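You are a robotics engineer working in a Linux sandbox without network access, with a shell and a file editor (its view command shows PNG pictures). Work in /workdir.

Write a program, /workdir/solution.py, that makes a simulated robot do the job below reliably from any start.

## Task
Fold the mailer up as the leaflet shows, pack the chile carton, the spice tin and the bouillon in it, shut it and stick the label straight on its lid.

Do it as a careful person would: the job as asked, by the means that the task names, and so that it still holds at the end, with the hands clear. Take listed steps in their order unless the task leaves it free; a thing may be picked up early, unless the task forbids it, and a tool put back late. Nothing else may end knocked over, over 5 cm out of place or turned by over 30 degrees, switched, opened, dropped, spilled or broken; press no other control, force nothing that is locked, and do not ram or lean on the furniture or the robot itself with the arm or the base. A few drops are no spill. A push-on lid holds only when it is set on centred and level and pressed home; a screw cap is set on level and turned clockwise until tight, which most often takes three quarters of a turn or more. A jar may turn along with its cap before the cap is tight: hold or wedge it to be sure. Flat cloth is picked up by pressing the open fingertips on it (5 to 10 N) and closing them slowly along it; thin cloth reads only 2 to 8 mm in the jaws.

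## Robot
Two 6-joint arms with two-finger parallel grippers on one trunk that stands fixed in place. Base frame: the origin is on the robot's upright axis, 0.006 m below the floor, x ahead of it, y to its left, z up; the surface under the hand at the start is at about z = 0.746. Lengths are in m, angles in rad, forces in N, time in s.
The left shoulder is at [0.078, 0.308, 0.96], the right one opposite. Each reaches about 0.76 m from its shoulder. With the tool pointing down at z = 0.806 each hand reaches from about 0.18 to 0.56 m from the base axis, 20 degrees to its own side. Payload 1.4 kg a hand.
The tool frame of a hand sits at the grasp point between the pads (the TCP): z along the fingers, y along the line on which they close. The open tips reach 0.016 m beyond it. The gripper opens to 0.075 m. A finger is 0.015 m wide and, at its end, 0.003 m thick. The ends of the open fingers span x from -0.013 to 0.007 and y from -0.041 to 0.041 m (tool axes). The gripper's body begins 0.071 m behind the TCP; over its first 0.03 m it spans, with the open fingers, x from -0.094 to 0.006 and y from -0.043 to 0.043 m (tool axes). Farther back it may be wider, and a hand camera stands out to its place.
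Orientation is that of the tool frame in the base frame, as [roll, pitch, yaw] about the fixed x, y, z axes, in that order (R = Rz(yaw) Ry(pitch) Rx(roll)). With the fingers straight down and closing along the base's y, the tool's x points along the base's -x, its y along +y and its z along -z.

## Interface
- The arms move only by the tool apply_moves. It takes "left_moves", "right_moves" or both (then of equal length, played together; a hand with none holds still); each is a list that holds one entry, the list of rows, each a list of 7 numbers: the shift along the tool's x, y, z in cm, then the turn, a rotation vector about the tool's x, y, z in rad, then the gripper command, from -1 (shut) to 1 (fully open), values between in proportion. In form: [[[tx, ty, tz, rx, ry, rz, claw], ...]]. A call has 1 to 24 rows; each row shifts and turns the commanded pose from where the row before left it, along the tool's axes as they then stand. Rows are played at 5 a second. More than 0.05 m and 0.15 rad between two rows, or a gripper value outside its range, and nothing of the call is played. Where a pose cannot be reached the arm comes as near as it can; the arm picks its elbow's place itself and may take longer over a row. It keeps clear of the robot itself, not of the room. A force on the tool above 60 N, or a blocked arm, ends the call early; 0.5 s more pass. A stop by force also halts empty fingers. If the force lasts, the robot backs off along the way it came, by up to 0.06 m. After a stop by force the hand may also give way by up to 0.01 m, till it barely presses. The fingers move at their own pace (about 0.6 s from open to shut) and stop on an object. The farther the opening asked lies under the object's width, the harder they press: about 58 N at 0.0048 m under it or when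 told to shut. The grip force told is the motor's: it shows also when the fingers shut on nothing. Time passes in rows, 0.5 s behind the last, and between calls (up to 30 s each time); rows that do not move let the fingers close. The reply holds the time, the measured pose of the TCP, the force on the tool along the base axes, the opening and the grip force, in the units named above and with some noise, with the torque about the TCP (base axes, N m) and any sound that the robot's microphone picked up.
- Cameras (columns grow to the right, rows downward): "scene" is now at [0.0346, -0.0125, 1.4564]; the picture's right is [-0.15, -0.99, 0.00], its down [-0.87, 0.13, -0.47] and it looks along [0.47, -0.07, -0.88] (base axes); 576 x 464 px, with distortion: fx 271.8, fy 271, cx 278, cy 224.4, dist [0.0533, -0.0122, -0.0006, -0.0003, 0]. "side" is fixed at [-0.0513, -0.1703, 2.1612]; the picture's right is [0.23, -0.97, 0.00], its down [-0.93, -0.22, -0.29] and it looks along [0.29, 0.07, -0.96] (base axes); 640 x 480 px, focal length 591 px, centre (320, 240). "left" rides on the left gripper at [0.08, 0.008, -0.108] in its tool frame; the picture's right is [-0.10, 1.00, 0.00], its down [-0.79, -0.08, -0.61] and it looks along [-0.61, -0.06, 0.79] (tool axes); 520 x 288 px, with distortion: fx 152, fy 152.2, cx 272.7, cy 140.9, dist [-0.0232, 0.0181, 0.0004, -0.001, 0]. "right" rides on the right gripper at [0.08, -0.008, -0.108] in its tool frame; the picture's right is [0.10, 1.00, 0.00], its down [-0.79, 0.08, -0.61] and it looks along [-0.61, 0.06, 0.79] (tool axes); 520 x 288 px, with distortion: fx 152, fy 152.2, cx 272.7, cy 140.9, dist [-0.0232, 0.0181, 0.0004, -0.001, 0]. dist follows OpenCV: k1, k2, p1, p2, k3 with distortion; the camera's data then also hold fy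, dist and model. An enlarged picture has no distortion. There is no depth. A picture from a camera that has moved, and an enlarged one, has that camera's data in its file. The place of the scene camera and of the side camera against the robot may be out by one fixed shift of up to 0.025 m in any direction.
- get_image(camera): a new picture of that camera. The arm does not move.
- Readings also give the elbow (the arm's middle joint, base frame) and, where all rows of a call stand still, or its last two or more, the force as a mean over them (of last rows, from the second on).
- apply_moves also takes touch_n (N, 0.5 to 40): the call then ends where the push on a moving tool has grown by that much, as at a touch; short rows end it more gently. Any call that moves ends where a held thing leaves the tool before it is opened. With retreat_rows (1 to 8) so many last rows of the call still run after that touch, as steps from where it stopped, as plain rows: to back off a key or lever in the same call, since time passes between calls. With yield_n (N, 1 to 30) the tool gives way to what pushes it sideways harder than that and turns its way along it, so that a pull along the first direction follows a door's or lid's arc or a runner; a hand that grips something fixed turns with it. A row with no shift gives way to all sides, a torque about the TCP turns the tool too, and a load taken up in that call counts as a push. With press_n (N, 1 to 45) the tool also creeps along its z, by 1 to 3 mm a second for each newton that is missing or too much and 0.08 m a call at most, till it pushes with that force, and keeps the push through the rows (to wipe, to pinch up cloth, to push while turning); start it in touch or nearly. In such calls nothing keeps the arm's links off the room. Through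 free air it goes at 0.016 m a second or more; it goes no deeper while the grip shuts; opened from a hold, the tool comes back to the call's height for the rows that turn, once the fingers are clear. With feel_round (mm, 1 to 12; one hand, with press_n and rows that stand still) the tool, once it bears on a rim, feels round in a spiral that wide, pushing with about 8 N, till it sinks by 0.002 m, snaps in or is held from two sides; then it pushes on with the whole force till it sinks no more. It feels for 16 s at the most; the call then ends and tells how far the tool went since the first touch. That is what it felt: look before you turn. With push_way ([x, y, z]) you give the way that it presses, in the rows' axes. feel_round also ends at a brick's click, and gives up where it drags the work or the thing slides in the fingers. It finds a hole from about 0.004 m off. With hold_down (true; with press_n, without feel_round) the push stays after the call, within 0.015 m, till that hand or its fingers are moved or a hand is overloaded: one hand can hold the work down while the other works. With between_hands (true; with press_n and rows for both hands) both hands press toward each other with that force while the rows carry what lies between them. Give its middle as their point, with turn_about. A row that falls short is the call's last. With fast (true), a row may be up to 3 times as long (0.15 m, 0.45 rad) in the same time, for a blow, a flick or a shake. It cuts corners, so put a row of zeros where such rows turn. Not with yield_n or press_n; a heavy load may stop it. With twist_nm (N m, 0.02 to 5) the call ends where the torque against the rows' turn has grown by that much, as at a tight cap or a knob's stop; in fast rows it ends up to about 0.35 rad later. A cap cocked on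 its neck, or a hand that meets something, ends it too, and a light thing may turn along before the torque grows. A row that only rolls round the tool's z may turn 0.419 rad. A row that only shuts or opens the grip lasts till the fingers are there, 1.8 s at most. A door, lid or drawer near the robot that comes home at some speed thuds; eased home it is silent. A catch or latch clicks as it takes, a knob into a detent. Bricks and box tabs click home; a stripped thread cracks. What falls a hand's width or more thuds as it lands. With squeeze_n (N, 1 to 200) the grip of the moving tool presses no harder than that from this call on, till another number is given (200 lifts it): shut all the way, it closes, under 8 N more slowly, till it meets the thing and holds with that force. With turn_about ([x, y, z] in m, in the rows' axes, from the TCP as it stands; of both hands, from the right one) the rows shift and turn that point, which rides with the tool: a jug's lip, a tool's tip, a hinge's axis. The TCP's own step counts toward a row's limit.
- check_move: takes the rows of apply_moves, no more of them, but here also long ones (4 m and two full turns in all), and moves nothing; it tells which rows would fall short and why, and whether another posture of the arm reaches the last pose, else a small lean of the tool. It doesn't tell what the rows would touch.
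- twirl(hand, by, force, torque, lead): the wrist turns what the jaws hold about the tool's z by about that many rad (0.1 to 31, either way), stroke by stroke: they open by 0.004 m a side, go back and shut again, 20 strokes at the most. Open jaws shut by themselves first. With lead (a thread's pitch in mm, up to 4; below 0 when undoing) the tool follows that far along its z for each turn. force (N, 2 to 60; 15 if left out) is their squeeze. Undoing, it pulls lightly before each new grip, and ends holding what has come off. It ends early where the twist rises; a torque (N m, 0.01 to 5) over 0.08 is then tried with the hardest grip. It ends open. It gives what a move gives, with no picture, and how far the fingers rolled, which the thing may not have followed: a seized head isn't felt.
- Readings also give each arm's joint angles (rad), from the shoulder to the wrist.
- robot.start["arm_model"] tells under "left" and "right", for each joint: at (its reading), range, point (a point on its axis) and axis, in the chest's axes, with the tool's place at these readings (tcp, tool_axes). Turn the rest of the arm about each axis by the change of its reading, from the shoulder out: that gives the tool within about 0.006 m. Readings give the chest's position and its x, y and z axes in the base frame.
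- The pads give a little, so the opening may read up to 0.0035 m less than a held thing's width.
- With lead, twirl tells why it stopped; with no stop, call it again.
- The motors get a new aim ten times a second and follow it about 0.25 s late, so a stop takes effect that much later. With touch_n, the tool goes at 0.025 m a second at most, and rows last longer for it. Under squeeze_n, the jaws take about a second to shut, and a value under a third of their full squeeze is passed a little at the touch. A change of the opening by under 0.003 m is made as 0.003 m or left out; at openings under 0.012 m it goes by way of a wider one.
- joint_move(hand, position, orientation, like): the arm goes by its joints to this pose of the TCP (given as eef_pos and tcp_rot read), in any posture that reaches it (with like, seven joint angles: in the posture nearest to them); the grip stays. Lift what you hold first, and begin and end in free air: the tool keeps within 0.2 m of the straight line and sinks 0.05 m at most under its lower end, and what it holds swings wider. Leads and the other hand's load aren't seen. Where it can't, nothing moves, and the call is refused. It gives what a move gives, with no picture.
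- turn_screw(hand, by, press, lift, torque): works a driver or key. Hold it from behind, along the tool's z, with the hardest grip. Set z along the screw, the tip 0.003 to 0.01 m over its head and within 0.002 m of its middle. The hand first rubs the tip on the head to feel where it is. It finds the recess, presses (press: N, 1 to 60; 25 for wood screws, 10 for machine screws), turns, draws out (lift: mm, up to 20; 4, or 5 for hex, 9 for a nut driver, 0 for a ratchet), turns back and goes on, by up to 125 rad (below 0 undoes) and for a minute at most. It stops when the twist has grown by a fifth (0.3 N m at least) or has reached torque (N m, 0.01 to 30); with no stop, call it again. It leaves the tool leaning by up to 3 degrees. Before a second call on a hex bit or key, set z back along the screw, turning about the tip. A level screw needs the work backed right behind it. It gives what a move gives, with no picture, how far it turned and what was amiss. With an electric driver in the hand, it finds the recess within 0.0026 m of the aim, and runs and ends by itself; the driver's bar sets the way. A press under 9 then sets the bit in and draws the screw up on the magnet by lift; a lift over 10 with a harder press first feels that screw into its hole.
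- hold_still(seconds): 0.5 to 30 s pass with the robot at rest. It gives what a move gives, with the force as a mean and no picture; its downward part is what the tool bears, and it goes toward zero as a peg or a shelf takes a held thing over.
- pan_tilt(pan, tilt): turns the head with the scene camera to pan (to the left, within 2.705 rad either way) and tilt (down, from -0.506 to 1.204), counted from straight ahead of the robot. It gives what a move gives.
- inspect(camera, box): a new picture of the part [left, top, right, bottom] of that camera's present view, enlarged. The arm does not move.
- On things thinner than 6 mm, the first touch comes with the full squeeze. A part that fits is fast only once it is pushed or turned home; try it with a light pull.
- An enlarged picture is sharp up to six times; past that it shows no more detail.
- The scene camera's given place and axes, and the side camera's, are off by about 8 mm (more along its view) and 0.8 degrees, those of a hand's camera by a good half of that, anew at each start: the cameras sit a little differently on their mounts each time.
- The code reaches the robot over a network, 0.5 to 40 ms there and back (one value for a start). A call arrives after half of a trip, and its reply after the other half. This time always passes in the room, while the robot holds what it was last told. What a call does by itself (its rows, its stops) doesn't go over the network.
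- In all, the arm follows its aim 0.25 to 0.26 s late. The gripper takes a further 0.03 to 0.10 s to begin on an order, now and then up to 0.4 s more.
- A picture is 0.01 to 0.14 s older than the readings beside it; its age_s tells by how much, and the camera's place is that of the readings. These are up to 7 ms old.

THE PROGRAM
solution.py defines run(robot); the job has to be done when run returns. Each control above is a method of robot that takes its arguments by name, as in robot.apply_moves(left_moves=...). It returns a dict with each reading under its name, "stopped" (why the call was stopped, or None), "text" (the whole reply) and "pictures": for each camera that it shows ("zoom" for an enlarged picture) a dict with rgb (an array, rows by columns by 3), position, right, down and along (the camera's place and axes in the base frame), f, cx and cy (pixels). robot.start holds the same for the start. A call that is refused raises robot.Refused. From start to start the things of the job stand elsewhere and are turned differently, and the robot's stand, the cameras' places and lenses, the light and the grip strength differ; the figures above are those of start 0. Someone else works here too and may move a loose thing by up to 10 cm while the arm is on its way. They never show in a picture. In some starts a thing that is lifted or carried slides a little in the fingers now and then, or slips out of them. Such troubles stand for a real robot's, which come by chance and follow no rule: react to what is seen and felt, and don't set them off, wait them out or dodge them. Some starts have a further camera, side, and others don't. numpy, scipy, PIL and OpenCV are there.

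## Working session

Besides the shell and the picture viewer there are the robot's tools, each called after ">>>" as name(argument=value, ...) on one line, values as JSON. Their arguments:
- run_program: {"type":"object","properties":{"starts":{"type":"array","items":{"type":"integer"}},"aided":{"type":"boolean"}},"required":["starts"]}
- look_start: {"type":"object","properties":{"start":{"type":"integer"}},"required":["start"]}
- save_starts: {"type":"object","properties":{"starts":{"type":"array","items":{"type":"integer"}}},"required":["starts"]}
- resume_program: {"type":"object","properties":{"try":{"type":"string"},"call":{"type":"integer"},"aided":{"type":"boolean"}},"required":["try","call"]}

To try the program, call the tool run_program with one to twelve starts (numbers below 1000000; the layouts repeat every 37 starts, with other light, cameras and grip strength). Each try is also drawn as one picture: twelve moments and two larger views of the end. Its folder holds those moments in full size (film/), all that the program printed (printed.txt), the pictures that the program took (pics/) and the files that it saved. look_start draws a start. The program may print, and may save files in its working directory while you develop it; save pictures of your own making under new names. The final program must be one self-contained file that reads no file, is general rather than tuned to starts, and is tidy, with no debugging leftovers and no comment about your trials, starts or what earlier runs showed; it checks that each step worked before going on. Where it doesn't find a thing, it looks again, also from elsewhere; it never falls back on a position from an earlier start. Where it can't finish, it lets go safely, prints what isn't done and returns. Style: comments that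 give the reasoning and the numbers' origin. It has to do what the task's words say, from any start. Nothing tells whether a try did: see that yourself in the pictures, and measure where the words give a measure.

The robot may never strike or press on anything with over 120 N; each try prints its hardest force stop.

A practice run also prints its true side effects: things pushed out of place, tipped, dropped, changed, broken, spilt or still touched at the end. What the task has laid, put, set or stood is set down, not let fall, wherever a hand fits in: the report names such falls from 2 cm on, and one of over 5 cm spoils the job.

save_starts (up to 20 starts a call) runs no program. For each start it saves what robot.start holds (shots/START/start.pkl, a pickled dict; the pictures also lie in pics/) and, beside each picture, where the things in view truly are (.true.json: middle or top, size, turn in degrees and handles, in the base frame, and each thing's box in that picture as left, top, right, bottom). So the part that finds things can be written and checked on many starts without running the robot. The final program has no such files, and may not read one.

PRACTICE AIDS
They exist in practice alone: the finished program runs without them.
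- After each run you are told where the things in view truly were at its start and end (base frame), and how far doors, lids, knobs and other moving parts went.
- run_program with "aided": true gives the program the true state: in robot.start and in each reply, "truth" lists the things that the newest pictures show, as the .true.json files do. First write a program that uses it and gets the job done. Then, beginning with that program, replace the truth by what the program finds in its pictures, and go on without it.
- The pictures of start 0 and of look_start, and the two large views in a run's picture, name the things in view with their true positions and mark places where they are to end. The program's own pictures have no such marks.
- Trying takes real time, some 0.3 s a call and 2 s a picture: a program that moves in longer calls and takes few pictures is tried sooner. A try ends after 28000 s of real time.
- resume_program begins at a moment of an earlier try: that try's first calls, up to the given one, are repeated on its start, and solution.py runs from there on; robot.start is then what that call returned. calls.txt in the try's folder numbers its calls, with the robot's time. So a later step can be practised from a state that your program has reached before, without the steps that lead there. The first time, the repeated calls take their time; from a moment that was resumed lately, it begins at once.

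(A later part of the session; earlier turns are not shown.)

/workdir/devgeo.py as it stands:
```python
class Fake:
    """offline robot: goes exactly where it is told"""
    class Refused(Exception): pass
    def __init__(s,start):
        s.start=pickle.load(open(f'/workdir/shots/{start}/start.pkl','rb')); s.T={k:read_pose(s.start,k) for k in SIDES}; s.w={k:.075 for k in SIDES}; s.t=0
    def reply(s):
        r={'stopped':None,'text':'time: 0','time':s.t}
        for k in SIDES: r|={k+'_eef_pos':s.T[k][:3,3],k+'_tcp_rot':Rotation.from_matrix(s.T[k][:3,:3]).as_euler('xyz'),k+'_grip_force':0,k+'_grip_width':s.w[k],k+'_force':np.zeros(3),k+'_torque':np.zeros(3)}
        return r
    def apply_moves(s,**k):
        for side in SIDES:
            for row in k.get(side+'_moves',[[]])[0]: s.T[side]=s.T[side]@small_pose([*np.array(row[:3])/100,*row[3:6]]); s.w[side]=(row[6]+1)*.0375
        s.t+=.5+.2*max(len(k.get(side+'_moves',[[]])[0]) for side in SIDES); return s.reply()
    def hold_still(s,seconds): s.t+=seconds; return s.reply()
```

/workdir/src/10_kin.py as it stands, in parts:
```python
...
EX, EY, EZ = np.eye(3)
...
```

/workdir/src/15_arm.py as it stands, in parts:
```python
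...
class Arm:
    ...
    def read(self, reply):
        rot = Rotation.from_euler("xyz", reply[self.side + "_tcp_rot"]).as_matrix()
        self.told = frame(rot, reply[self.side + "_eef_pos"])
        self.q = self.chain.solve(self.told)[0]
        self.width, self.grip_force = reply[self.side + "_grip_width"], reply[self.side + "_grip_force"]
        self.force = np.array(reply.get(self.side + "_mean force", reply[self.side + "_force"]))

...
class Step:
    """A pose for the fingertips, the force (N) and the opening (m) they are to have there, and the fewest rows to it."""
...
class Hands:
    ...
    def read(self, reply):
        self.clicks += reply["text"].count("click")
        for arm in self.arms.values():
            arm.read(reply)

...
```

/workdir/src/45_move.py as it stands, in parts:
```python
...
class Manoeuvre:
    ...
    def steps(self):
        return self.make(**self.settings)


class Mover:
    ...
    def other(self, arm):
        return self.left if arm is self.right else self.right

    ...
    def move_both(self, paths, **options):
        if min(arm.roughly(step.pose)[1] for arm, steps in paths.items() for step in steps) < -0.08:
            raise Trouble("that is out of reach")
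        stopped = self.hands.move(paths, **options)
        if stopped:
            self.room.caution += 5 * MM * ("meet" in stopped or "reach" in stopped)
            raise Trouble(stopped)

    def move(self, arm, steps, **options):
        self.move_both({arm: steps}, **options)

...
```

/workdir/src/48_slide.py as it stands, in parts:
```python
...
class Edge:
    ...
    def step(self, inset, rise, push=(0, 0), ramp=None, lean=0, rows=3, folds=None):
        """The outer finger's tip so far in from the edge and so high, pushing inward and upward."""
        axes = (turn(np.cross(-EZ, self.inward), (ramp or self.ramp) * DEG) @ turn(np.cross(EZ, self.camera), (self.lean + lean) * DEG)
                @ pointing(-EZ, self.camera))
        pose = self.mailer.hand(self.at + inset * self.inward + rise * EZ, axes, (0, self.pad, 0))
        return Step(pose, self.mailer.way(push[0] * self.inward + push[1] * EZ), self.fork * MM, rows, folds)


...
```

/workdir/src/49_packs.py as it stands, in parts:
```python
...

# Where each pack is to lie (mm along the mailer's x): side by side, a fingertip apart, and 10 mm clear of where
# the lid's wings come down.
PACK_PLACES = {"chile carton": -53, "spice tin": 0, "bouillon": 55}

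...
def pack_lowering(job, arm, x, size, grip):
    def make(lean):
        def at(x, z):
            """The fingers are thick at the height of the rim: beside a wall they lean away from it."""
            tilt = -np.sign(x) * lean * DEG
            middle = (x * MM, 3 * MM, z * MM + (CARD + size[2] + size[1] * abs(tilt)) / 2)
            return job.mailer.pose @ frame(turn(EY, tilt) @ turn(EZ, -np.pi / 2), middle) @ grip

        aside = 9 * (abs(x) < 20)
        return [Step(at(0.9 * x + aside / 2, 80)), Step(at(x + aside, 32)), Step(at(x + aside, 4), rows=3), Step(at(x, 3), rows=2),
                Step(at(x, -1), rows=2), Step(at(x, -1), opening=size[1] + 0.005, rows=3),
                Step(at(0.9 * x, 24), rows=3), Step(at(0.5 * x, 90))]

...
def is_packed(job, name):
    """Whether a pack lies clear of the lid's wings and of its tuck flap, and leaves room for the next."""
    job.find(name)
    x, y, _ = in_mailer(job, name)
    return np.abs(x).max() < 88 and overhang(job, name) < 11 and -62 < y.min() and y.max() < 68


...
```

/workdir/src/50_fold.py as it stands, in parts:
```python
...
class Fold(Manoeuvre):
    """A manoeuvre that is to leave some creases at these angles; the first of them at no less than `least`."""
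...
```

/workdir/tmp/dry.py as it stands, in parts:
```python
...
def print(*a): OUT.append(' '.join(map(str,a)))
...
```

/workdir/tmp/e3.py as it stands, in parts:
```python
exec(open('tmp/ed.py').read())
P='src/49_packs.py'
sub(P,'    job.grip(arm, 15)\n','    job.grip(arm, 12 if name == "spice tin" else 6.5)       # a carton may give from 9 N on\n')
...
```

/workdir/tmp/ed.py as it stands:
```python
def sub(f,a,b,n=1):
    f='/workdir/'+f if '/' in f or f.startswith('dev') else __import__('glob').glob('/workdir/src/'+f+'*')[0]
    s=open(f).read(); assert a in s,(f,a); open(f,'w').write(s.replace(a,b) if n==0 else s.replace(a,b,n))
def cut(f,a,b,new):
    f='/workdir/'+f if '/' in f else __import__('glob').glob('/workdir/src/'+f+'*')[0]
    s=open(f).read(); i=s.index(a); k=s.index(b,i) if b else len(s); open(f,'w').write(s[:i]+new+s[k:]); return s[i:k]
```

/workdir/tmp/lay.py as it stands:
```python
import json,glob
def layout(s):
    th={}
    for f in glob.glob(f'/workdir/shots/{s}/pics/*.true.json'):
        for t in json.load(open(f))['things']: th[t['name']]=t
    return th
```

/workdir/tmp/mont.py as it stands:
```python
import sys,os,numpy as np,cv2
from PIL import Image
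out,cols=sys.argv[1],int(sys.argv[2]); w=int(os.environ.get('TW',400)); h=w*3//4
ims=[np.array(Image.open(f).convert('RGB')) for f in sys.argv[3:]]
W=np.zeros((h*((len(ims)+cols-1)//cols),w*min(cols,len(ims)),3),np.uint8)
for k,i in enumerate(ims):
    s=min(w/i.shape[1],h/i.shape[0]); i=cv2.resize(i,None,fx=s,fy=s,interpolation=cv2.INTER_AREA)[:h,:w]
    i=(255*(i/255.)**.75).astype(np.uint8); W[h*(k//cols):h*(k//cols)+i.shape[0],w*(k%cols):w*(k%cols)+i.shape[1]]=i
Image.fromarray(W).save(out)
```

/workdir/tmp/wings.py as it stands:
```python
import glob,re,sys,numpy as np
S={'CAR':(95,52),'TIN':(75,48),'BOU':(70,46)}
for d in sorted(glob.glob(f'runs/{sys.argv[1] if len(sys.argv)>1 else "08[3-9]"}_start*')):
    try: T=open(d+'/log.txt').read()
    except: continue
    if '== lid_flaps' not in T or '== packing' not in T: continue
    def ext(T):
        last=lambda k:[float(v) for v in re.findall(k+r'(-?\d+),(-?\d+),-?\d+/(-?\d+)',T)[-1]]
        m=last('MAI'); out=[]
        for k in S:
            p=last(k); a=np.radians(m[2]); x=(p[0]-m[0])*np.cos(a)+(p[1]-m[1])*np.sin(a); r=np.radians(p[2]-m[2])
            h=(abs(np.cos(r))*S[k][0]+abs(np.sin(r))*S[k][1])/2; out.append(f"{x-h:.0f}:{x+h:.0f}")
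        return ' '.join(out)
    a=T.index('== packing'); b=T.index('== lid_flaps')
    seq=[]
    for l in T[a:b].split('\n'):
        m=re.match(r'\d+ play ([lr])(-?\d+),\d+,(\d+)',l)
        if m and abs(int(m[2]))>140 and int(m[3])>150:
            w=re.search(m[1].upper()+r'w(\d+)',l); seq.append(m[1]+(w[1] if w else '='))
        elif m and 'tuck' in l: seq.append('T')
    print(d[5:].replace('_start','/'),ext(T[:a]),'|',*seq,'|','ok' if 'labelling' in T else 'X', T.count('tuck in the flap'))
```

```bash
cd /workdir && python3 tmp/wings.py 093; grep -n "lid wing\|tuck flap" src/25_blank.py; ls runs/093_start58/film | tail -3; W=130 ./lg 58 527 560
```

```text
093/100 -85:-31 -22:26 36:85 | l38 l92 T r37 r88 | ok 0
093/44 -83:-31 -23:26 36:82 | l37 l89 T T r37 r88 | ok 0
093/49 -88:-31 -27:22 30:84 | l37 l92 T r37 r86 | ok 0
093/51 -81:-26 -24:24 36:82 | r37 r90 T l37 l87 | ok 0
093/52 -82:-28 -25:27 39:85 | l37 l89 T r37 r91 | ok 0
093/53 -83:-29 -27:25 33:79 | l37 l93 T r37 r84 r= | ok 0
093/56 -86:-31 -27:24 34:81 | l37 l92 T r37 r90 | ok 0
093/58 -87:-33 -27:23 35:86 | l37 l91 T r34 r88 | X 0
093/68 -80:-23 -23:26 37:83 | l37 l91 T r37 r90 | ok 0
09_980s.png
10_1214s.png
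11_1459s.png
528 put_in travel | BOU392,-61,831/-3/16
plan r pack_lowering lean=16 | lid:15 tuck:13 (1s)
532 put_in r57,20,46 e4,-1,-5 f0,-1,1 w45.5/2 | BOU410,-68,785/-3/17
536 put_in r57,20,18 e-1,-1,5 f0,0,3 w45.7/2 | MAI389,-6,751/-89/0 BOU411,-65,766/-4/14
537 put_in r57,20,17 e0,-1,6 f1,-1,2 w45.5/2 |
538 put_in r57,20,13 e0,0,8 f1,-1,4 w45.7/2 | CAR399,54,761/0/0 BOU412,-65,765/-3/12
539 put_in r57,20,13 e-1,2,5 f1,-1,2 | TIN397,-4,761/180/0 BOU412,-66,760/-3/0
540 put_in r57,20,13 e-1,2,5 f-1,0,1 |
541 put_in r29,20,104 e-5,4,6 f1,1,-2 |
542 insist r29,20,134 e-2,1,4 f0,0,-1 |
547 recheck bouillon None True 0.98 err -2,0,6/-1
548 recheck chile carton None True 0.94 err 3,0,7/-0
549 recheck spice tin None True 0.91 err -3,0,-1/-0
550 recheck bouillon None True 0.98 err -2,0,6/-1
== packing call 550 t1046 cpu151
551 recheck label feeder None None 0.00
552 recheck label feeder right True 0.98 err 2,3,0/0
555 by_front_wall r25,-66,36 e9,-8,-5 f-1,0,1 |
556 by_front_wall r25,-66,36 e4,-3,-4 f0,0,1 w2.5/33 | MAI388,-6,751/-89/0 CAR399,54,761/-1/0 BOU411,-66,760/-4/0
557 by_front_wall r29,-68,32 e3,-3,-3 f-1,-1,23 w2.5/32 |
```

```bash
cd /workdir && sed -n 1,48p src/25_blank.py; ls runs/093_start58/pics | tail -12 | grep png | tr '\n' ' '; python3 tmp/mont.py tmp/m.png 2 runs/093_start58/s01.png $(ls runs/093_start58/pics/*.png | tail -4 | head -3)
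```

```text
# ------------------------------------------------------------ the flat blank

# The mailer's frame: origin in the middle of its floor, x to the right, y toward the lid, z up. The card is 3 mm
# thick. This is the right half of its outline (mm), measured in enlarged pictures.
CARD = 3 * MM
OUTLINE = np.array([
    (10.5, -129.4), (100, -129.4), (100, -127.4), (138, -124.8), (162.5, -111.8), (162.5, -73), (159, -70.5),
    (166, -68), (166, -63.7), (234.7, -60.5), (234.7, 60.5), (166, 63.7), (166, 68), (159, 70.5), (162.5, 73),
    (162.5, 111.8), (138, 124.8), (100, 127.4), (92, 129.5), (92, 133.7), (104, 136), (115.7, 143.2), (131, 161.3),
    (146, 187), (146, 234.4), (92, 253), (92, 259), (87, 259), (87, 296), (85.4, 304), (80.7, 310.7), (74, 315.3),
    (66, 316.9), (0, 316.9)]) * MM


def outline_points():
    """Points every 4 mm on the long edges of the blank's upper face, with their outward normals."""
    points, normals = [], []
    for a, b in zip(OUTLINE, OUTLINE[1:]):
        length = np.linalg.norm(b - a)
        if length < 11 * MM:
            continue
        dx, dy = (b - a) / length
        for x, y in a + np.outer(np.arange(4 * MM, length - 3 * MM, 4 * MM), (dx, dy)):
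            if x > 0.23 and 0.018 < abs(y) < 0.052:     # the locking tabs stand out here
                continue
            points += [(x, y, CARD / 2), (-x, y, CARD / 2)]
            normals += [(dy, -dx, 0), (-dy, -dx, 0)]
    return np.array(points), np.array(normals)


EDGE_POINTS, EDGE_NORMALS = outline_points()


def card_edges(view, points, normals, reach):
    """Seek the step from teal card to pale table across each outline point, within `reach` pixels.

    Gives which were found, their pixels and the search directions."""
    pixels = view.project(points)
    along = view.project(points + np.cross(normals, EZ) * MM) - pixels
    across = along[:, ::-1] * (-1, 1) / (np.linalg.norm(along, axis=1, keepdims=True) + 1e-12)
    across *= np.sign(np.sum((view.project(points + normals * MM) - pixels) * across, axis=1, keepdims=True))
    steps = np.arange(-reach - 3, reach + 3.1, 0.5)
    line = pixels[:, None] + steps[None, :, None] * across[:, None]
    red, green, _ = np.moveaxis(view.sample(line), -1, 0)
    teal = (green - red) / (green + red + 0.05)
    first = np.argmax(teal[:, :-12] - teal[:, 12:] + teal[:, 4:-8] - teal[:, 8:-4], axis=1)
    rows, last = np.arange(len(first)), first + 12
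    # Green less red is linear in the light, so its half-way point is the edge however blurred the picture is.
    window = (green - red)[rows[:, None], first[:, None] + np.arange(13)]
774_zoom.png 775_zoom.png 781_zoom.png 782_zoom.png 783_zoom.png 784_zoom.png 
```

View /workdir/tmp/m.png

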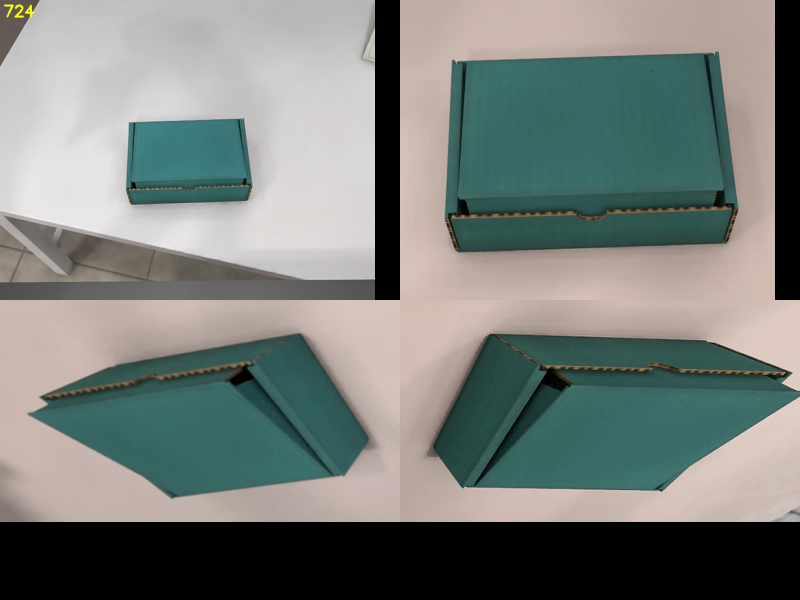

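```bash
cd /workdir && python3 - <<'EOF'
import re,glob
for f in sorted(glob.glob('runs/09[3]_start*/log.txt')+glob.glob('runs/08[579]_start*/log.txt')):
    t=open(f).read()
    if 'tuck_in' not in t: continue
    i=t.index('tuck_in'); a,b=t[:i],t[i:]
    def last(s,k):
        m=re.findall(r'\| .*?\b'+k+r'(-?[\d.]+)\b',s); return m[-1] if m else '-'
    def mx(s,k):
        m=[float(x) for x in re.findall(r'\| .*?\b'+k+r'(-?[\d.]+)\b',s)]; return m and max(m) or '-'
    print(f[5:17],'L',last(a,'Lw'),mx(b,'Lw'),'R',last(a,'Rw'),mx(b,'Rw'),end=' ; ')
EOF
```

```text
085_start2/l L 88 - R 96 - ; 085_start24/ L 93 - R 90 - ; 085_start26/ L 91 - R 89 - ; 085_start28/ L 94 112.0 R 90 - ; 085_start29/ L 91 - R 93 - ; 085_start30/ L 88 - R 90 - ; 085_start32/ L 91 - R 88 - ; 085_start33/ L 93 - R 95 - ; 085_start35/ L 96 - R 95 - ; 085_start36/ L 90 - R 94 - ; 087_start35/ L 93 - R 88 - ; 087_start38/ L 92 - R 92 - ; 087_start39/ L 90 - R 93 - ; 087_start4/l L 89 - R 92 - ; 087_start50/ L 93 - R 90 - ; 087_start54/ L 91 - R 89 - ; 087_start62/ L 89 - R 96 - ; 087_start63/ L 96 - R 93 - ; 089_start100 L 97 97.0 R 80 89.0 ; 089_start25/ L 91 - R 93 - ; 089_start40/ L 89 - R 90 - ; 089_start42/ L 92 - R 91 - ; 089_start45/ L 91 - R 90 - ; 089_start46/ L 92 - R 91 - ; 089_start47/ L 90 - R 90 - ; 089_start48/ L 92 - R 90 - ; 093_start100 L 92 - R 88 - ; 093_start44/ L 89 - R 88 - ; 093_start49/ L 92 - R 86 89.0 ; 093_start51/ L 87 - R 90 - ; 093_start52/ L 89 - R 91 - ; 093_start53/ L 93 - R 84 87.0 ; 093_start56/ L 92 - R 90 - ; 093_start58/ L 91 95.0 R 88 - ; 093_start68/ L 91 - R 90 - ; 
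```

```bash
cd /workdir && python3 - <<'EOF'
exec(open('tmp/ed.py').read())
f='src/49_packs.py'
sub(f,'''# Where each pack is to lie (mm along the mailer's x): side by side, a fingertip apart, and 10 mm clear of where
# the lid's wings come down.
PACK_PLACES = {"chile carton": -53, "spice tin": 0, "bouillon": 55}''','''# Where each pack is set down (mm along the mailer's x): side by side, a fingertip apart, and 10 mm clear of where
# the lid's wings come down. The last one pushes the tin up to the first.
PACK_PLACES = {"chile carton": -50, "spice tin": 5, "bouillon": 54}''')
sub(f,'aside = 9 * (abs(x) < 20)','aside = np.interp(x, (-30, 0, 20, 50), (0, 9, 9, 6))      # it comes down clear of the one before')
sub(f,'np.abs(x).max() < 88','np.abs(x).max() < 87')
EOF
grep -n "^==\|^>>" runs/093_start70/log.txt | head -12 | cut -c1-110; n=$(grep -n "^== getting_ready" runs/093_start70/log.txt | cut -d: -f1); sed -n "$n,\$p" runs/093_start70/log.txt | grep -v "recheck\| insist " | head -90 | cut -c1-125
```

```text
18:== getting_ready call 102 t122 cpu11
160:>> While trying to bring the mailer within reach: a finger has slipped off the edge.
166:>> While trying to bring the mailer within reach: a finger has slipped off the edge.
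173:>> While trying to bring the mailer within reach: a finger has slipped off the edge.
180:>> While trying to bring the mailer within reach: a finger has slipped off the edge.
186:>> While trying to bring the mailer within reach: a finger has slipped off the edge.
189:>> While trying to bring the mailer within reach: no two opposite edges are within reach.
190:>> While trying to bring the mailer within reach: no two opposite edges are within reach.
191:>> While trying to bring the mailer within reach: no two opposite edges are within reach.
192:>> While trying to fold the front wall: could not bring the mailer within reach.
199:>> While trying to bring the mailer within reach: no two opposite edges are within reach.
200:>> While trying to bring the mailer within reach: no two opposite edges are within reach.
== getting_ready call 102 t122 cpu11
place 38,24,-76
easiest l pack_pick -30,10,0 plate:8
112 picked_up l-297,-21,25 e0,-6,-2 f0,0,1 |
116 picked_up l-297,-21,5 e-1,-5,0 f0,0,1 |
117 picked_up l-297,-21,5 e-1,-5,0 f0,0,1 w47.9/12 | TIN216,403,754/-76/0
118 picked_up l-297,-21,30 e0,4,1 f0,0,-3 w47.9/12 | TIN225,402,781/-76/1
120 set_aside travel | TIN434,521,773/104/2
121 set_aside l-405,204,4 e0,-5,1 f-1,-1,2 w47.9/12 | TIN435,520,755/104/1
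122 set_aside l-405,204,4 e0,-6,1 f0,-1,3 | TIN436,520,754/104/0
123 set_aside l-405,204,4 e0,-6,1 f1,-3,3 |
124 set_aside l-405,204,89 e-2,0,-7 f1,0,-1 |
133 slide_blank l-151,84,11 e0,-3,-2 f0,0,1 r205,18,11 e1,-3,-1 f0,0,1 |
137 slide_blank l-150,84,2 e0,-2,2 f0,1,7 r204,18,2 e1,0,0 f0,1,11 |
138 slide_blank l-146,83,11 e2,0,1 f-4,1,-2 w34.2/2 r200,19,11 e-1,2,1 f4,0,-2 w72.2/2 | MAI259,106,747/-88/0 Lbe7 Ro2.6 Rt1.
140 slide_blank l-292,157,11 e1,-1,2 f-3,-3,1 w34.2/2 r60,155,11 e-3,1,5 f6,-4,1 w72.2/2 | MAI354,245,747/-77/0 Ri1.6
141 slide_blank l-304,157,44 e0,1,-2 f0,-1,-2 r72,155,44 e0,-1,-4 f-1,0,0 | MAI352,244,747/-78/0 Lbe1.1 Ro0.0 Rt-0.0 Ri0.0
150 slide_blank l-223,-12,11 e-1,-3,-2 f0,0,1 r223,-12,11 e0,0,-1 f0,0,1 |
153 slide_blank l-223,-12,2 e-1,1,2 f-1,0,7 r223,-12,2 e1,-1,1 f1,0,8 |
154 slide_blank l-218,-12,11 e2,1,0 f-4,0,-2 w34.2/2 r218,-12,11 e-2,-3,-3 f4,0,-1 w34.4/2 | MAI353,244,747/-78/0 Lo2.1 Ro1.1
155 slide_blank l-208,6,11 e0,-2,1 f-3,-3,1 r228,21,11 e-4,0,3 f6,-5,0 | MAI380,241,747/-75/0 Lt1.1 Rt2.2 Ri2.0
156 slide_blank l-220,6,44 e1,-1,-2 f1,0,-2 r240,21,44 e0,-3,-5 f0,0,-2 | MAI379,241,747/-76/0 Lo-0.0 Ro0.0 Rt0.9 Ri1.0
plan r pressing.<locals>.hold x=0 y=28 out=42 back=14 spin=16 | arm:24 F:6 Rfe:7 (4s)
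169 hold r0,28,3 e-1,-2,2 f2,-3,2 | MAI379,242,747/-76/0
!! 170 hold stopped in row 10 (right hand): the arm was blocked; the commanded pose is now the measured one
172 hold r-3,24,5 e-1,0,1 f0,-1,0 | MAI375,243,747/-76/0
173 hold r-3,24,5 e2,-9,-12 f-2,5,21 | MAI374,242,747/-76/0
plan l front_wall_lift x=40 ramp=18 lean=27 | arm:18 (4s)
177 go l-40,-114,1 e-2,-6,1 f1,-2,12 |
178 go l-40,-111,1 e-2,-7,1 f0,-7,10 w37.2/2 |
179 go l-40,-111,1 e-2,-7,1 f0,-8,10 w37.2/3 |
180 go l-40,-111,1 e-2,-7,1 f0,-6,9 w37.2/2 |
181 go l-40,-111,1 e0,3,2 f0,-4,2 w37.2/2 | MAI375,241,747/-76/0
182 go l-40,-111,4 e0,3,1 f0,-3,-2 w37.2/2 | F1.9
183 go l-40,-111,5 e0,3,1 f0,-3,-3 w37.2/2 |
184 go l-40,-114,0 e-2,-3,2 f0,-2,14 |
185 go l-40,-110,0 e-2,-4,2 f0,-9,14 w37.5/3 |
186 go l-40,-110,0 e-2,-4,2 f1,-9,12 w37.5/3 |
187 go l-40,-110,0 e-2,-4,2 f0,-9,11 w37.5/3 |
188 go l-40,-110,0 e-2,-4,2 f1,-10,10 w37.5/4 |
189 go l-40,-110,0 e0,4,3 f0,-7,5 w37.2/3 | MAI376,241,747/-76/0
190 push_along l-40,-110,5 e-1,2,2 f0,-3,-2 w37.2/3 |
191 push_along l-40,-108,16 e-1,1,0 f0,-5,-5 w37.5/3 | F10
192 push_along l-40,-101,30 e-2,-1,-1 f1,-6,-5 w37.5/3 | MAI377,241,747/-76/0 F22
193 push_along l-40,-91,41 e-3,-1,1 f2,-5,-1 w37.5/3 | MAI378,241,747/-77/0 F36
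194 push_along l-40,-78,48 e-4,-1,1 f2,-6,1 w37.5/3 | MAI380,241,747/-78/0 F50
199 play l-40,-82,82 e-2,1,1 f-1,0,-1 | MAI392,239,747/-80/0 F38 Rfe-1.4
200 attempt travel | MAI392,240,747/-80/0
plan r pressing.<locals>.hold x=0 y=25 out=42 back=12 spin=16 | arm:22 F:5 Rfe:8 (4s)
213 hold r0,25,3 e0,-5,2 f4,-4,2 | MAI386,250,747/-80/0
!! 214 hold stopped in row 10 (right hand): the arm was blocked; the commanded pose is now the measured one
216 hold r-2,16,5 e-1,0,1 f0,-1,1 | MAI383,249,747/-80/0
217 hold r-2,16,5 e3,-9,-12 f-3,5,21 | MAI382,248,747/-80/0
226 play l-40,-83,84 e0,-1,2 f-1,0,-1 | MAI389,245,747/-84/0 TIN438,521,754/107/0 F43
244 picked_up l-331,-55,25 e2,-1,-2 f0,0,1 |
248 picked_up l-331,-55,5 e-2,-1,1 f0,1,1 |
249 picked_up l-331,-55,5 e-2,-1,1 f0,0,1 |
250 picked_up l-331,-55,5 e-2,-1,1 f0,0,1 |
251 picked_up l-331,-55,5 e-2,-1,1 f0,0,2 w51.0/8 | CAR297,568,755/-107/0
252 picked_up l-331,-55,5 e-2,-1,1 f0,0,2 w51.0/8 | CAR297,568,754/-107/0
253 picked_up l-331,-55,30 e-1,-2,-1 f0,0,-2 w51.0/8 | CAR296,567,777/-107/0
254 set_aside travel | CAR301,640,776/-154/0
255 set_aside l-405,-45,4 e1,0,3 f0,0,2 w51.0/7 | CAR301,640,755/-155/0
256 set_aside l-405,-45,4 e5,1,0 f1,0,4 | CAR301,640,754/-155/0
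257 set_aside l-405,-45,4 e5,1,0 f3,0,8 |
258 set_aside l-405,-45,89 e1,5,-1 f0,0,-1 |
271 picked_up l-269,81,25 e2,1,-2 f0,0,1 |
275 picked_up l-269,81,5 e-2,1,5 f0,0,1 |
276 picked_up l-269,81,5 e-2,0,2 f0,0,1 w47.9/7 | TIN441,522,754/108/0
277 picked_up l-269,81,30 e1,-3,-4 f0,0,-3 w47.9/7 | TIN438,520,773/108/1
278 set_aside travel | TIN443,621,774/109/0
279 set_aside l-367,93,4 e1,-1,3 f0,0,2 w47.9/7 | TIN441,619,754/108/0
280 set_aside l-367,93,4 e4,-10,0 f0,-1,4 |
281 set_aside l-367,93,4 e4,-10,0 f0,-1,7 |
282 set_aside l-367,93,89 e-4,1,-3 f0,-1,-1 |
293 slide_blank l-223,-12,11 e-1,-1,-2 f0,0,1 r223,-12,11 e1,0,1 f0,0,2 |
297 slide_blank l-223,-12,2 e-1,5,2 f-1,1,8 r223,-12,2 e2,-2,1 f2,-3,6 |
298 slide_blank l-218,-12,11 e0,3,-2 f-4,0,-1 w34.2/2 r218,-12,11 e-5,-1,-3 f3,2,-1 w34.4/2 | MAI388,249,747/-84/0 Lo2.0 Ro1.
299 slide_blank l-209,-52,11 e2,0,-1 f-5,2,-1 w34.2/2 r223,9,11 e-2,-4,-6 f1,5,-1 w34.4/2 | MAI378,239,747/-76/0
300 slide_blank l-221,-53,44 e-1,3,-1 f0,-1,0 r235,11,44 e1,0,-4 f1,-1,-1 | MAI379,239,747/-76/0 Lo0.1
plan r pressing.<locals>.hold x=0 y=28 out=42 back=14 spin=17 | arm:24 F:7 Rfe:8 (4s)
309 hold r0,28,3 e-3,-4,2 f2,-2,2 | MAI379,243,747/-76/0
!! 310 hold stopped in row 10 (right hand): the arm was blocked; the commanded pose is now the measured one
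312 hold r-4,20,5 e-1,0,1 f1,0,0 | MAI376,241,747/-76/0
313 hold r-4,20,5 e2,-9,-12 f-1,4,20 | MAI375,241,747/-76/0
322 play l-40,-83,83 e-1,1,1 f-1,0,-2 | MAI384,236,747/-82/0
337 look 0.99 -1.7,0.7/-0.1
338 slide_blank l-193,58,11 e-2,-2,0 f0,0,1 r176,-53,11 e0,0,1 f0,0,1 |
342 slide_blank l-193,58,2 e-1,4,4 f0,0,4 r176,-53,2 e1,-1,4 f2,0,5 | Lt-0.1 Ro-0.0 Ri0.0
343 slide_blank l-189,57,11 e26,-11,4 f0,0,-1 r171,-52,11 e-26,10,6 f0,0,-1 | MAI382,229,747/-80/0
```

```bash
cd /workdir && sed -n 1,215p src/50_fold.py
```

```text
# ------------------------------------------------------- folding up the tray

# A crease springs back to about 0.58 of the angle at which it was held for some seconds. So each is folded to
# about 150 degrees to rest at 90. The steps below give mm and degrees in the mailer's frame, and forces in N.

class Fold(Manoeuvre):
    """A manoeuvre that is to leave some creases at these angles; the first of them at no less than `least`."""

    def __init__(self, arm, make, touch, leaves, least, play=Job.move, **free):
        super().__init__(arm, make, touch, **free)
        self.leaves, self.least, self.play, self.crease = leaves, least, play, next(iter(leaves))
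        self.tries = 0
        self.secure = lambda: True      # what else has to hold


def swaying(**leans):
    """Settings for a hand's lean at the start of a manoeuvre and at its end."""
    return leans | {"last_" + name: value for name, value in leans.items()}


def swayed(arm, leans, share):
    share = np.clip(share, 0, 1)
    return leaning(arm, *((1 - share) * leans[name] + share * leans["last_" + name] for name in ("out", "back", "spin")))


def pressing(x, y, force, height=0):
    """A way to hold the mailer: pressed on the table, where that is clear of the other hand's steps."""
    def hold(job, arm, beside):
        def make(x, y, out, back, spin):
            above, near, on = (job.mailer.hand((x, y, height + z), leaning(arm, out, back, spin)) for z in (30, 10, 3))
            return [Step(above, opening=0), Step(near, rows=2), Step(on, rows=3), Step(on, counter - force * EZ)]

        # The table's friction alone takes only about 9 N, so the hold also pulls against half of the other hand's push.
        pushes = np.array([NO_PUSH] + [step.push for step in beside if step.push is not None])
        counter = (pushes.max(0) + pushes.min(0)) * (-0.5, -0.5, 0)
        touch = dict.fromkeys(PANELS, 15) if height else {}
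        *steps, last = job.steps_for(Manoeuvre(arm, make, touch, x=x, y=y, out=(30, 0, 42), back=(15, -15, 35), spin=(0, -90, 130)), beside)
        job.reach(arm, steps[0])
        job.move(arm, steps[1:], rest=0)
        if arm.pose[2, 3] > arm.goal[2, 3] + 0.012:
            raise Trouble("something is in the holding hand's way")
        # The robot calls a press that needs too great a lead "blocked" and lets off: then press less.
        for less in (0, 5, 10):
            if not job.hands.move({arm: Step(arm.goal, last.push + less * EZ, rows=4)}):
                break

    return hold


def fold_in_turn(job, hold, *folds):
    """Make some folds with one hand while the other holds the mailer."""
    mailer, arm = job.mailer, folds[0].arm

    def left_to_do():
        return [fold for fold in folds if mailer.angles[fold.crease] < fold.least or not fold.secure()]

    def attempt():
        making_room(job)
        todo, before, steps = left_to_do(), dict(mailer.angles), []
        for fold in todo:
            steps += job.steps_for(fold)
            mailer.angles |= fold.leaves
        mailer.angles = before
        job.steadying = job.other(arm)
        hold(job, job.steadying, steps)
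        job.look_if_still()
        for fold in todo:
            first, *steps = job.steps_for(fold)
            job.reach(arm, first)
            fold.tries += 1
            fold.play(job, arm, steps)
            mailer.angles |= fold.leaves
            job.park(arm)
            if fold is not todo[-1]:
                job.look(fold.leaves)
            if fold in left_to_do():
                break

    insist(job, "fold the " + " and the ".join(dict.fromkeys(fold.crease for fold in folds)), lambda: not left_to_do(), attempt,
           [name for fold in folds for name in fold.leaves], tries=7 + len(folds))


def prise(job, arm, edge, lift, tries):
    """The tip is blunt and cannot wedge under flat card. So it lifts the edge by friction, by `lift` mm, and eases off:
    the crease's own friction then keeps the edge a good mm off the table, which is enough for the tip.
    Tells how far the table and the edge were felt to be from where they were expected."""
    def go(*steps, rest=0):
        job.move(arm, moved(steps, felt), rest=rest)
        return (arm.pose - arm.goal)[:3, 3]

    def slide_in(rise, inward_force, upward_force):
        """The table's friction may hold the tip short of the edge: then it bears down less and less."""
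        floor = arm.pose[2, 3]
        for upward_force in np.arange(upward_force, 7, 1.5):
            lag = go(edge.step(0, rise, (inward_force, upward_force)), rest=1)
            if lag @ inward > -0.5 * MM or arm.pose[2, 3] > floor + 2 * MM:
                break

    felt, inward, rise = np.zeros(3), job.mailer.way(edge.inward), -1
    felt += (go(edge.step(-3 - tries, 8), edge.step(-2 - tries, -2, (0, -1)), rest=2) - 2 * MM) * EZ
    slide_in(rise, 3.5, 0 if tries % 2 else -3)       # in some postures the tip rises as it goes in
    top = arm.pose[2, 3] + lift * MM
    while rise < lift + 8 and (short := (top - arm.pose[2, 3]) / MM) > 0.5:      # the joints stick, so go by the readings
        rise += max(short, 1.2)
        lag = go(edge.step(0, rise, (3.5, 0), rows=2))
    felt += np.clip(lag @ inward - 2 * MM, -4 * MM, 2 * MM) * inward
    go(edge.step(0, rise, rows=8), edge.step(-4.5, rise, rows=4), edge.step(-3.5, -2, (0, -1)))
    slide_in(-2, 5, -1)
    return felt


def push_along(job, arm, steps):
    """Work against a spring of uncertain force. Where the hand falls short it pushes harder from then on,
    by the 0.2 N a mm with which the arms give way."""
    more = 0
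    for step in steps:
        for _ in range(3):
            job.move(arm, [Step(step.pose, step.push + more * unit(step.push), rows=step.rows)])
            short = (step.pose - arm.pose)[:3, 3] @ unit(step.push) / MM
            if short < 2.5:
                break
            more += 0.2 * min(short, 6)
        if short < -22:      # nothing takes up the push
            raise Trouble("the finger has slipped off")


def front_wall_lift(job, arm):
    def edge_at(x):
        return Edge(job.mailer, (arm.sign * x, -129.4), EY, arm.sign * EX, fork=38, ramp=9)

    def make(x, ramp, lean):
        def behind(angle, force, radius=None):
            # Friction keeps the edge at the very tip up to about 50 degrees, and a level push would only jam it there.
            # After that the tip draws toward the crease.
            run, rise = polar(radius or np.interp(angle, (0, 10, 40, 70), (62, 61, 56, 50)), angle)
            return edge_at(x).step(63 - run, rise, polar(force, np.interp(angle, (0, 25, 45, 70, 150), (-5, 32, 40, 24, -60))),
                                   np.interp(angle, (60, 100), (ramp, 10)), np.interp(angle, (25, 100), (0, lean)),
                                   5 if force and angle > 25 else 3, {"front wall": angle})

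        now = job.mailer.angles["front wall"]
        first = edge_at(x).step(-6, 30) if now < 5 else moved([behind(max(now - 20, 0), 0, 75)], 0.02 * EZ)[0]
        # A crease that has been folded before resists fully only from where that ended.
        pushes = [behind(angle, np.interp(angle, (now, now / 0.58), (0, 5.8)) if now > 5 else 5.8)
                  for angle in (0, 10, 25, 40, 55, 70, 90, 110, 128) if angle > now - 25]
        # Past 145 degrees the ears would buckle.
        return [first, *pushes, *behind(144, 5.8).held(15), behind(115, 3), behind(90, 0), behind(70, 0), behind(66, 0, 85)]

    def play(job, arm, steps):
        if job.mailer.angles["front wall"] < 5:
            steps = moved(steps, prise(job, arm, edge_at(fold.settings["x"]), (3.4, 2.7, 2)[fold.tries % 3], fold.tries))
            push_along(job, arm, steps[:5])
            del steps[:5]
        job.move(arm, steps)

    fold = Fold(arm, make, {"front wall": 40}, {"front wall": 83, "left front ear": -5, "right front ear": -5}, 72, play,
                x=(26, 24, 40), ramp=(22, 12, 24), lean=(25, 0, 35))
    return fold


def by_front_wall(job, arm, beside, upright=87, force=15):
    """A way to hold the mailer once its front wall is up. This also sets that wall almost upright:
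    if it leant inward at all, the side walls would catch on it."""
    def make(x, lean):
        above, on = (on_front_wall(job.mailer, arm, x, lean, radius) for radius in (85, 36))
        return [Step(above, opening=0.03), Step(on), Step(on_front_wall(job.mailer, arm, x, lean, 36, upright), -force * EZ, 0.003)]

    above, on, down = job.steps_for(Manoeuvre(arm, make, {"front wall": 50, "lid": 0}, x=(25, 0, 65), lean=(20, 0, 38)), beside)
    job.reach(arm, above)
    job.move(arm, [on], rest=0)
    job.grip(arm, 35)
    job.move(arm, [Step(shifted(down.pose, (arm.pose - on.pose)[:3, 3]), down.push, rows=3)])
    job.mailer.angles["front wall"] = max(job.mailer.angles["front wall"], 88)


def tipped(pose, degrees):
    """A pose of the blank with its left side raised about its right edge; below 0, the other way round."""
    edge = np.sign(degrees) * 0.2 * EX
    return pose @ frame(pos=edge) @ frame(turn(EY, degrees * DEG)) @ frame(pos=-edge)


def blank_tipping(job, place):
    """Lift the blank's left side by its front wall, draw it to a place and set it down."""
    mailer = job.mailer

    def make(x, lean):
        def at(pose, **more):
            return on_front_wall(Mailer(pose, mailer.angles), job.right, x, lean, **more)

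        return [Step(at(mailer.pose, radius=85), opening=0.04), Step(at(mailer.pose), rows=3),
                Step(at(tipped(mailer.pose, 13)), opening=0, rows=5), Step(at(tipped(place, 13))),
                Step(at(place, angle=80), rows=6), Step(at(place, angle=80), opening=0.04, rows=3), Step(at(place, radius=85, angle=80))]

    return Manoeuvre(job.right, make, {"front wall": 40}, x=(30, 25, 60), lean=(15, 0, 35))


def on_lower_finger(mailer, y, ahead, back=14, load=0, out=0, slope=0):
    """The open left hand with the lid on its lower finger, at some angle of the back wall. That finger's inner face is level:
    the loose blank would slide off a finger's back."""
    folds = {"back wall": back, "lid": 10 * load}
    lid = mailer.folded(folds)["lid"]
    at = carry(lid, np.array([-70 - ahead / 4, y, -2]) * MM) / MM - (*polar(out, ahead), 0)
    rot = pointing((*polar(1, ahead), -slope), (0, -1, (14 - back) / 200 + slope * (0.3 + np.sin(ahead * DEG))))
    return Step(mailer.hand(at, rot, (6, 37, 0)), mailer.way(2.5 * load * lid[:3, 2]), 0.074, 2, folds if load else None)


def start_back_wall(job):
    """The back wall has no free edge, so it is raised by the lid. To let a left finger in under that, past the weak
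    crease of the wing, the right hand tips the blank up; then it changes over to holding the floor."""
    def lifting(y, ahead):
        return [on_lower_finger(mailer, y, ahead, *at) for at in ((14,), (25, 0.7), (38, 1), (52, 1), (64, 1), (64, 1), (48, 0.5), (24,), (20, 0, 100))]

    def entering(ahead, slope):
        """The hand goes in sloping, which keeps its camera over the raised side of the blank."""
        return [on_lower_finger(Mailer(flat, mailer.angles), lift.settings["y"], ahead, back, 0, out, slope) for back, out in ((17, 100), (8, 12))]
```

```bash
cd /workdir && cat exp/fw3.py; ls -d runs/092*; sed -n 1,133p src/49_place.py
```

```text
def run(robot):
    j=begin(robot)
    @hook(None,'front_wall_lift')
    def _(old,job,arm):
        fold=old(job,arm); holder=job.other(arm)
        def tip(tag):
            M=true_pose('mailer'); p=carry(inverse(M)@arm.pose,np.array([[0,s*arm.width/2,0] for s in (1,-1)]))*1000; p=p[p[:,1].argmin()]
            run,rise=-66.5-p[1],p[2]; d=place_of(inverse(job.mailer.pose)@M)
            say('TIP',tag,f"r{np.hypot(run,rise):.1f} a{np.degrees(np.arctan2(rise,run)):.1f} F{D.truth['mailer front wall']['now']:.1f} slid{d[1]*1000:.0f}/{d[2]/DEG:.0f} f{ints(arm.force@M[:3,:3])}")
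        def play(job,arm,steps):
            if job.mailer.angles["front wall"]<5:
                e=Edge(job.mailer,(arm.sign*fold.settings['x'],-129.4),EY,arm.sign*EX,fork=38,ramp=9)
                steps=moved(steps,prise(job,arm,e,(3.4,2.7,2)[fold.tries%3],fold.tries)); tip('in')
                push_along(job,arm,steps[:3]); tip('25'); del steps[:3]
            for s in steps:
                if fold.tries%2: job.move(arm,[s],rest=0)
                else: job.move_both({arm:[s],holder:[Step(holder.goal,np.maximum(holder.push*EZ,-24)-s.push*(.9,.9,0))]},rest=0)
                tip(f"{fold.tries}:{s.folds['front wall']}")
        fold.play=play
        return fold
    phases(j,getting_ready,front_wall)
runs/092_start25
runs/092_start45
runs/092_start46
runs/092_start49
runs/092_start68
runs/092_start70
# ----------------------------------------------------- making room for the work

PANEL_MARKS = {name: np.vstack([PANEL_DOTS[name][::2], *(np.linspace(a, b, int(np.linalg.norm(b - a) / 0.02) + 1, endpoint=False)
                                                         for a, b in zip(panel[3], np.roll(panel[3], 1, axis=0)))])
               for name, panel in PANELS.items()}
# Where fingers come down beside the blank to raise a wall.
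LANDINGS = {"front wall": grid_mm((20, 50, 80), (-150,)), "back wall": grid_mm((-180, -215, -250), (175, 205, 235)),
            "left outer wall": grid_mm((-265,), (-20, 10, 40)), "right outer wall": grid_mm((265,), (-20, 10, 40))}
# Where a hand that folds the ears passes higher than a pack, but lower than the feeder's top.
EAR_ROOM = grid_mm((-180, 180), (0, 60, 120, 170))


def footprint(mailer):
    return np.vstack([carry(mailer.folded()[name], marks) for name, marks in PANEL_MARKS.items()]) * (1, 1, 0)


def work_area(mailer):
    """The table that has to be bare, in the mailer's frame."""
    return np.vstack([footprint(mailer), *(spots for name, spots in LANDINGS.items() if mailer.angles[name] < 70)])


def gap_to(thing, points):
    """From a thing to the nearest of some points on the table."""
    return min(thing.distance(points + up * EZ).min() for up in (5 * MM, 0.07))


def awkwardness(job, pose, area):
    """Both arms can do all their folds with the lid pointing away from the robot and the floor about 0.41 m ahead.
    The feeder and the leaflet must stay where they are; a pack in the way only costs time."""
    x, y, yaw = place_of(pose)
    total = ((x - 0.412) / 0.022) ** 2 + (min(x - 0.375, 0) / 0.008) ** 2 + (y / 0.075) ** 2 + (wrap(yaw / DEG + 88, 360) / 6) ** 2
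    for name, thing in job.room.things.items():
        gap = gap_to(thing, carry(pose, area if name in PACKS or job.mailer.angles["right back ear"] > 70 else np.vstack([area, EAR_ROOM])))
        total += 0.8 * (gap < 0.025) if name in PACKS else np.interp(gap, (-0.05, 0.012, 0.03, 0.09), (500, 10, 2, 0))
    return total


def choose_work_place(job, area):
    return min((on_table(x, y, yaw * DEG, job.mailer.pose[2, 3]) for x in np.arange(0.38, 0.435, 0.01)
                for y in np.arange(-0.15, 0.25, 0.015) for yaw in (-94, -88, -82, -76)), key=lambda pose: awkwardness(job, pose, area))


def clear_paths(job):
    """Ways to the work place, the clearest first."""
    def cost(path):
        points = np.vstack([carry(pose, marks) for pose in path[1:]])
        # The table ends about 0.15 m from the robot's axis, and card that hangs far over catches on its edge.
        return (len(path) + 2 * shortfall(points[:, 0], 110)
                + sum(shortfall(thing.distance(points), 20) * (0.05 if name in PACKS else 3) for name, thing in job.room.things.items()))

    marks = footprint(job.mailer) + 5 * MM * EZ
    return sorted((slide_path(job.mailer.pose, job.work_place, bulge) for bulge in grid_mm(*[(-100, -50, 0, 50, 100)] * 2)[:, :2]), key=cost)


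def grips_along(job, path):
    """The grips, one after the other, that would bring the blank to the end of a path if no pack were in the way; or none."""
    grips = []
    while len(path) > 1 and (grip := slide_grip(job, path, ignored=PACKS)):
        grips, path = grips + [grip], path[len(grip[job.left]) - 1:]
    return grips * (len(path) == 1)


def finger_marks(grips):
    """Where the fingers are lower than a pack in some grips of the blank."""
    steps, low = [edge.step(-6, 0) for grip in grips for edges in grip.values() for edge in edges], HAND_POINTS[:, 2] > -0.03
    return [carry(step.pose, (HAND_POINTS + step.opening * HAND_SPREAD)[low]) for step in steps]


def on_front_wall(mailer, arm, x, lean, radius=40, angle=None):
    """The pose of a hand that has the front wall between its fingers."""
    wall = mailer.pose @ mailer.folded(angle and {"front wall": angle})["front wall"]
    rot = turn(EZ, arm.sign * lean * DEG) @ pointing(EY, arm.sign * EX)
    return wall @ frame(rot, np.array([arm.sign * x, -66.5 - radius, 0]) * MM)


def drag(job, path):
    """Once the front wall is up, it is the mailer's handle."""
    def dragging(arm):
        def make(x, lean):
            def at(pose, radius=38):
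                return on_front_wall(Mailer(pose, job.mailer.angles), arm, x, lean, radius)

            return [Step(at(path[0], 85), opening=0.03), Step(at(path[0])), *(Step(at(pose), opening=0) for pose in path[::-2][::-1]),
                    Step(at(path[-1]), opening=0.03, rows=5), Step(at(path[-1], 85))]

        return Manoeuvre(arm, make, {"front wall": 50}, x=(15, 0, 60), lean=(15, 0, 38))

    manoeuvre = job.easiest(dragging(arm) for arm in (job.left, job.right))[1]
    arm, (above, on, *steps) = manoeuvre.arm, manoeuvre.steps()
    job.reach(arm, above)
    job.look_if_still()
    job.move(arm, [on], rest=0)
    job.grip(arm, 35)
    lag = (arm.pose - arm.goal)[:3, 3] * (1, 1, 0)
    *steps, last, opened, off = moved(steps, lag)
    job.move(arm, [*steps, last], pace=0.012)
    job.bear_on({arm: last}, {arm: np.eye(3)[:2]}, {})
    job.move(arm, [Step(arm.goal, opening=opened.opening, rows=5), off])
    arm.holding, job.mailer.pose = False, path[-1]


def making_room(job):
    """See where the things are now, bring the mailer to a good place, and move the packs out of the way."""
    def bring():
        flat, paths = job.mailer.angles["front wall"] < 60, clear_paths(job)
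        path, grips = next(((path, grips) for path in paths[:15] if flat and (grips := grips_along(job, path))), (paths[0], []))
        clear(np.vstack([*(carry(pose, footprint(job.mailer)) for pose in path[1:]), carry(job.work_place, area), *finger_marks(grips[:1])]))
        if flat:
            slide_blank(job, slide_grip(job, path))
        else:
            drag(job, path)

    def is_placed():
        return (np.linalg.norm(place_of(inverse(job.work_place) @ job.mailer.pose) * (1, 1, 0.2)) < 0.016     # as near as the hands can bring it
                or awkwardness(job, job.mailer.pose, area) < awkwardness(job, job.work_place, area) + 1.7)

    def clear(points):
        def is_clear(name):
            job.update(name)
            return gap_to(job.room.things[name], points) > 0.008

        for name in PACKS:
            if name in job.room.things and gap_to(job.room.things[name], points) < 0.008:
                insist(job, f"move the {name} out of the way", lambda: is_clear(name), lambda: set_aside(job, name, points), tries=5)

    for name in sorted(job.room.things.keys() - {"leaflet"}):
        job.update(name)
    area = work_area(job.mailer)
    job.work_place = choose_work_place(job, area)
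    insist(job, "bring the mailer within reach", is_placed, bring, tries=8)
    clear(carry(job.mailer.pose, area))
```

```bash
cd /workdir && python3 - <<'EOF'
exec(open('tmp/ed.py').read())
sub('50','''            del steps[:5]
        job.move(arm, steps)

    fold = Fold(arm, make, {"front wall": 40}''','''            del steps[:5]
        paths, holder = {arm: steps}, job.other(arm)
        if fold.tries % 2 == 0:     # on a slippery table the blank takes the holding hand along, unless that pulls as hard
            paths[holder] = [Step(holder.goal, np.maximum(holder.push * EZ, -23) - step.push * (0.9, 0.9, 0)) for step in steps]
        job.move_both(paths)

    fold = Fold(arm, make, {"front wall": 40}''')
EOF
cat tmp/hdr.py | cut -c1-200 | head -30
```

```text
import glob,os
os.chdir('/workdir'); os.environ['OMP_NUM_THREADS']=os.environ['OPENBLAS_NUM_THREADS']='1'
exec(compile(''.join(open(f).read() for f in sorted(glob.glob('src/[0-9]*.py'))+['dev.py','devgeo.py','tmp/lay.py']),'<src>','exec'))
D.dry=True
LF={n:(T[0] if isinstance(T,tuple) else T) for n,T in (lambda L:L.items() if isinstance(L,dict) else enumerate(L))(pickle.load(open('tmp/leaflets.pkl','rb')))}
def _look(s,expected={}): s.mailer.angles|=expected
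Job.look=_look; Job.find=lambda s,n:None; Job.recheck=lambda *a:where()!="lay_label"; Job.has_moved=lambda *a,**k:False
Eyes.view=lambda *a,**k:None
def fit_pack(v,n,b,free=0): return 1,b.pose
BOX={'front wall':87,'back wall':87}
for s in SIDES: BOX|={s+' front ear':90,s+' back ear':90,s+' outer wall':90,s+' wall top':90,s+' inner wall':90}
def fake(pos=(.42,0),yaw=-90,angles=None,n=None):
    j=D.job=Job(Rec(Fake(31))); j.room.slack=0; z=.74
    if n is not None:
        L=layout(n); z=L['mailer']['centre'][2]
        if pos is None: pos,yaw=L['mailer']['centre'][:2],L['mailer']['yaw']
        P=lambda k:frame(turn(EZ,L[k]['yaw']*DEG),L[k]['centre'])
        j.room.things={k:Block(P(k),PACKS[k]) for k in PACKS}|{'label feeder':Feeder(P('label')@inverse(LABEL_ON_FEEDER),FEEDER_SIZE),'leaflet':Block(LF[n]@LEAFLET_FACE@frame(pos=(0,.15,-.04)),(.43,.3
    j.mailer.pose=on_table(*pos,yaw*DEG,z); j.mailer.angles|=angles or {}; j.room.table=z-.0015
    j.hands.move({a:Step(j.rest_pose(a),opening=0) for a in (j.left,j.right)},by_joints=True); return j
def bare_table(j,arm):
    T=inverse(j.room.things['leaflet'].pose@inverse(LEAFLET_FACE@frame(pos=(0,.15,-.04)))); y=j.room.things['leaflet'].pose[1,3]
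    return lambda P:bool(np.all((P[:,1]<y+.95)&(P[:,1]>y-.2)&(P[:,0]>.2)))

@hook(Hands,'read')
def _(old,s,r):
    old(s,r)
    for a in s.arms.values(): a.q=a.aim
def walls(j):
    j.mailer.angles|={'front wall':81,'back wall':84,'right lid wing':2,'left lid wing':8}; [j.room.things.pop(k) for k in PACKS]; j.mailer.pose=choose_work_place(j,work_area(j.mailer))
```

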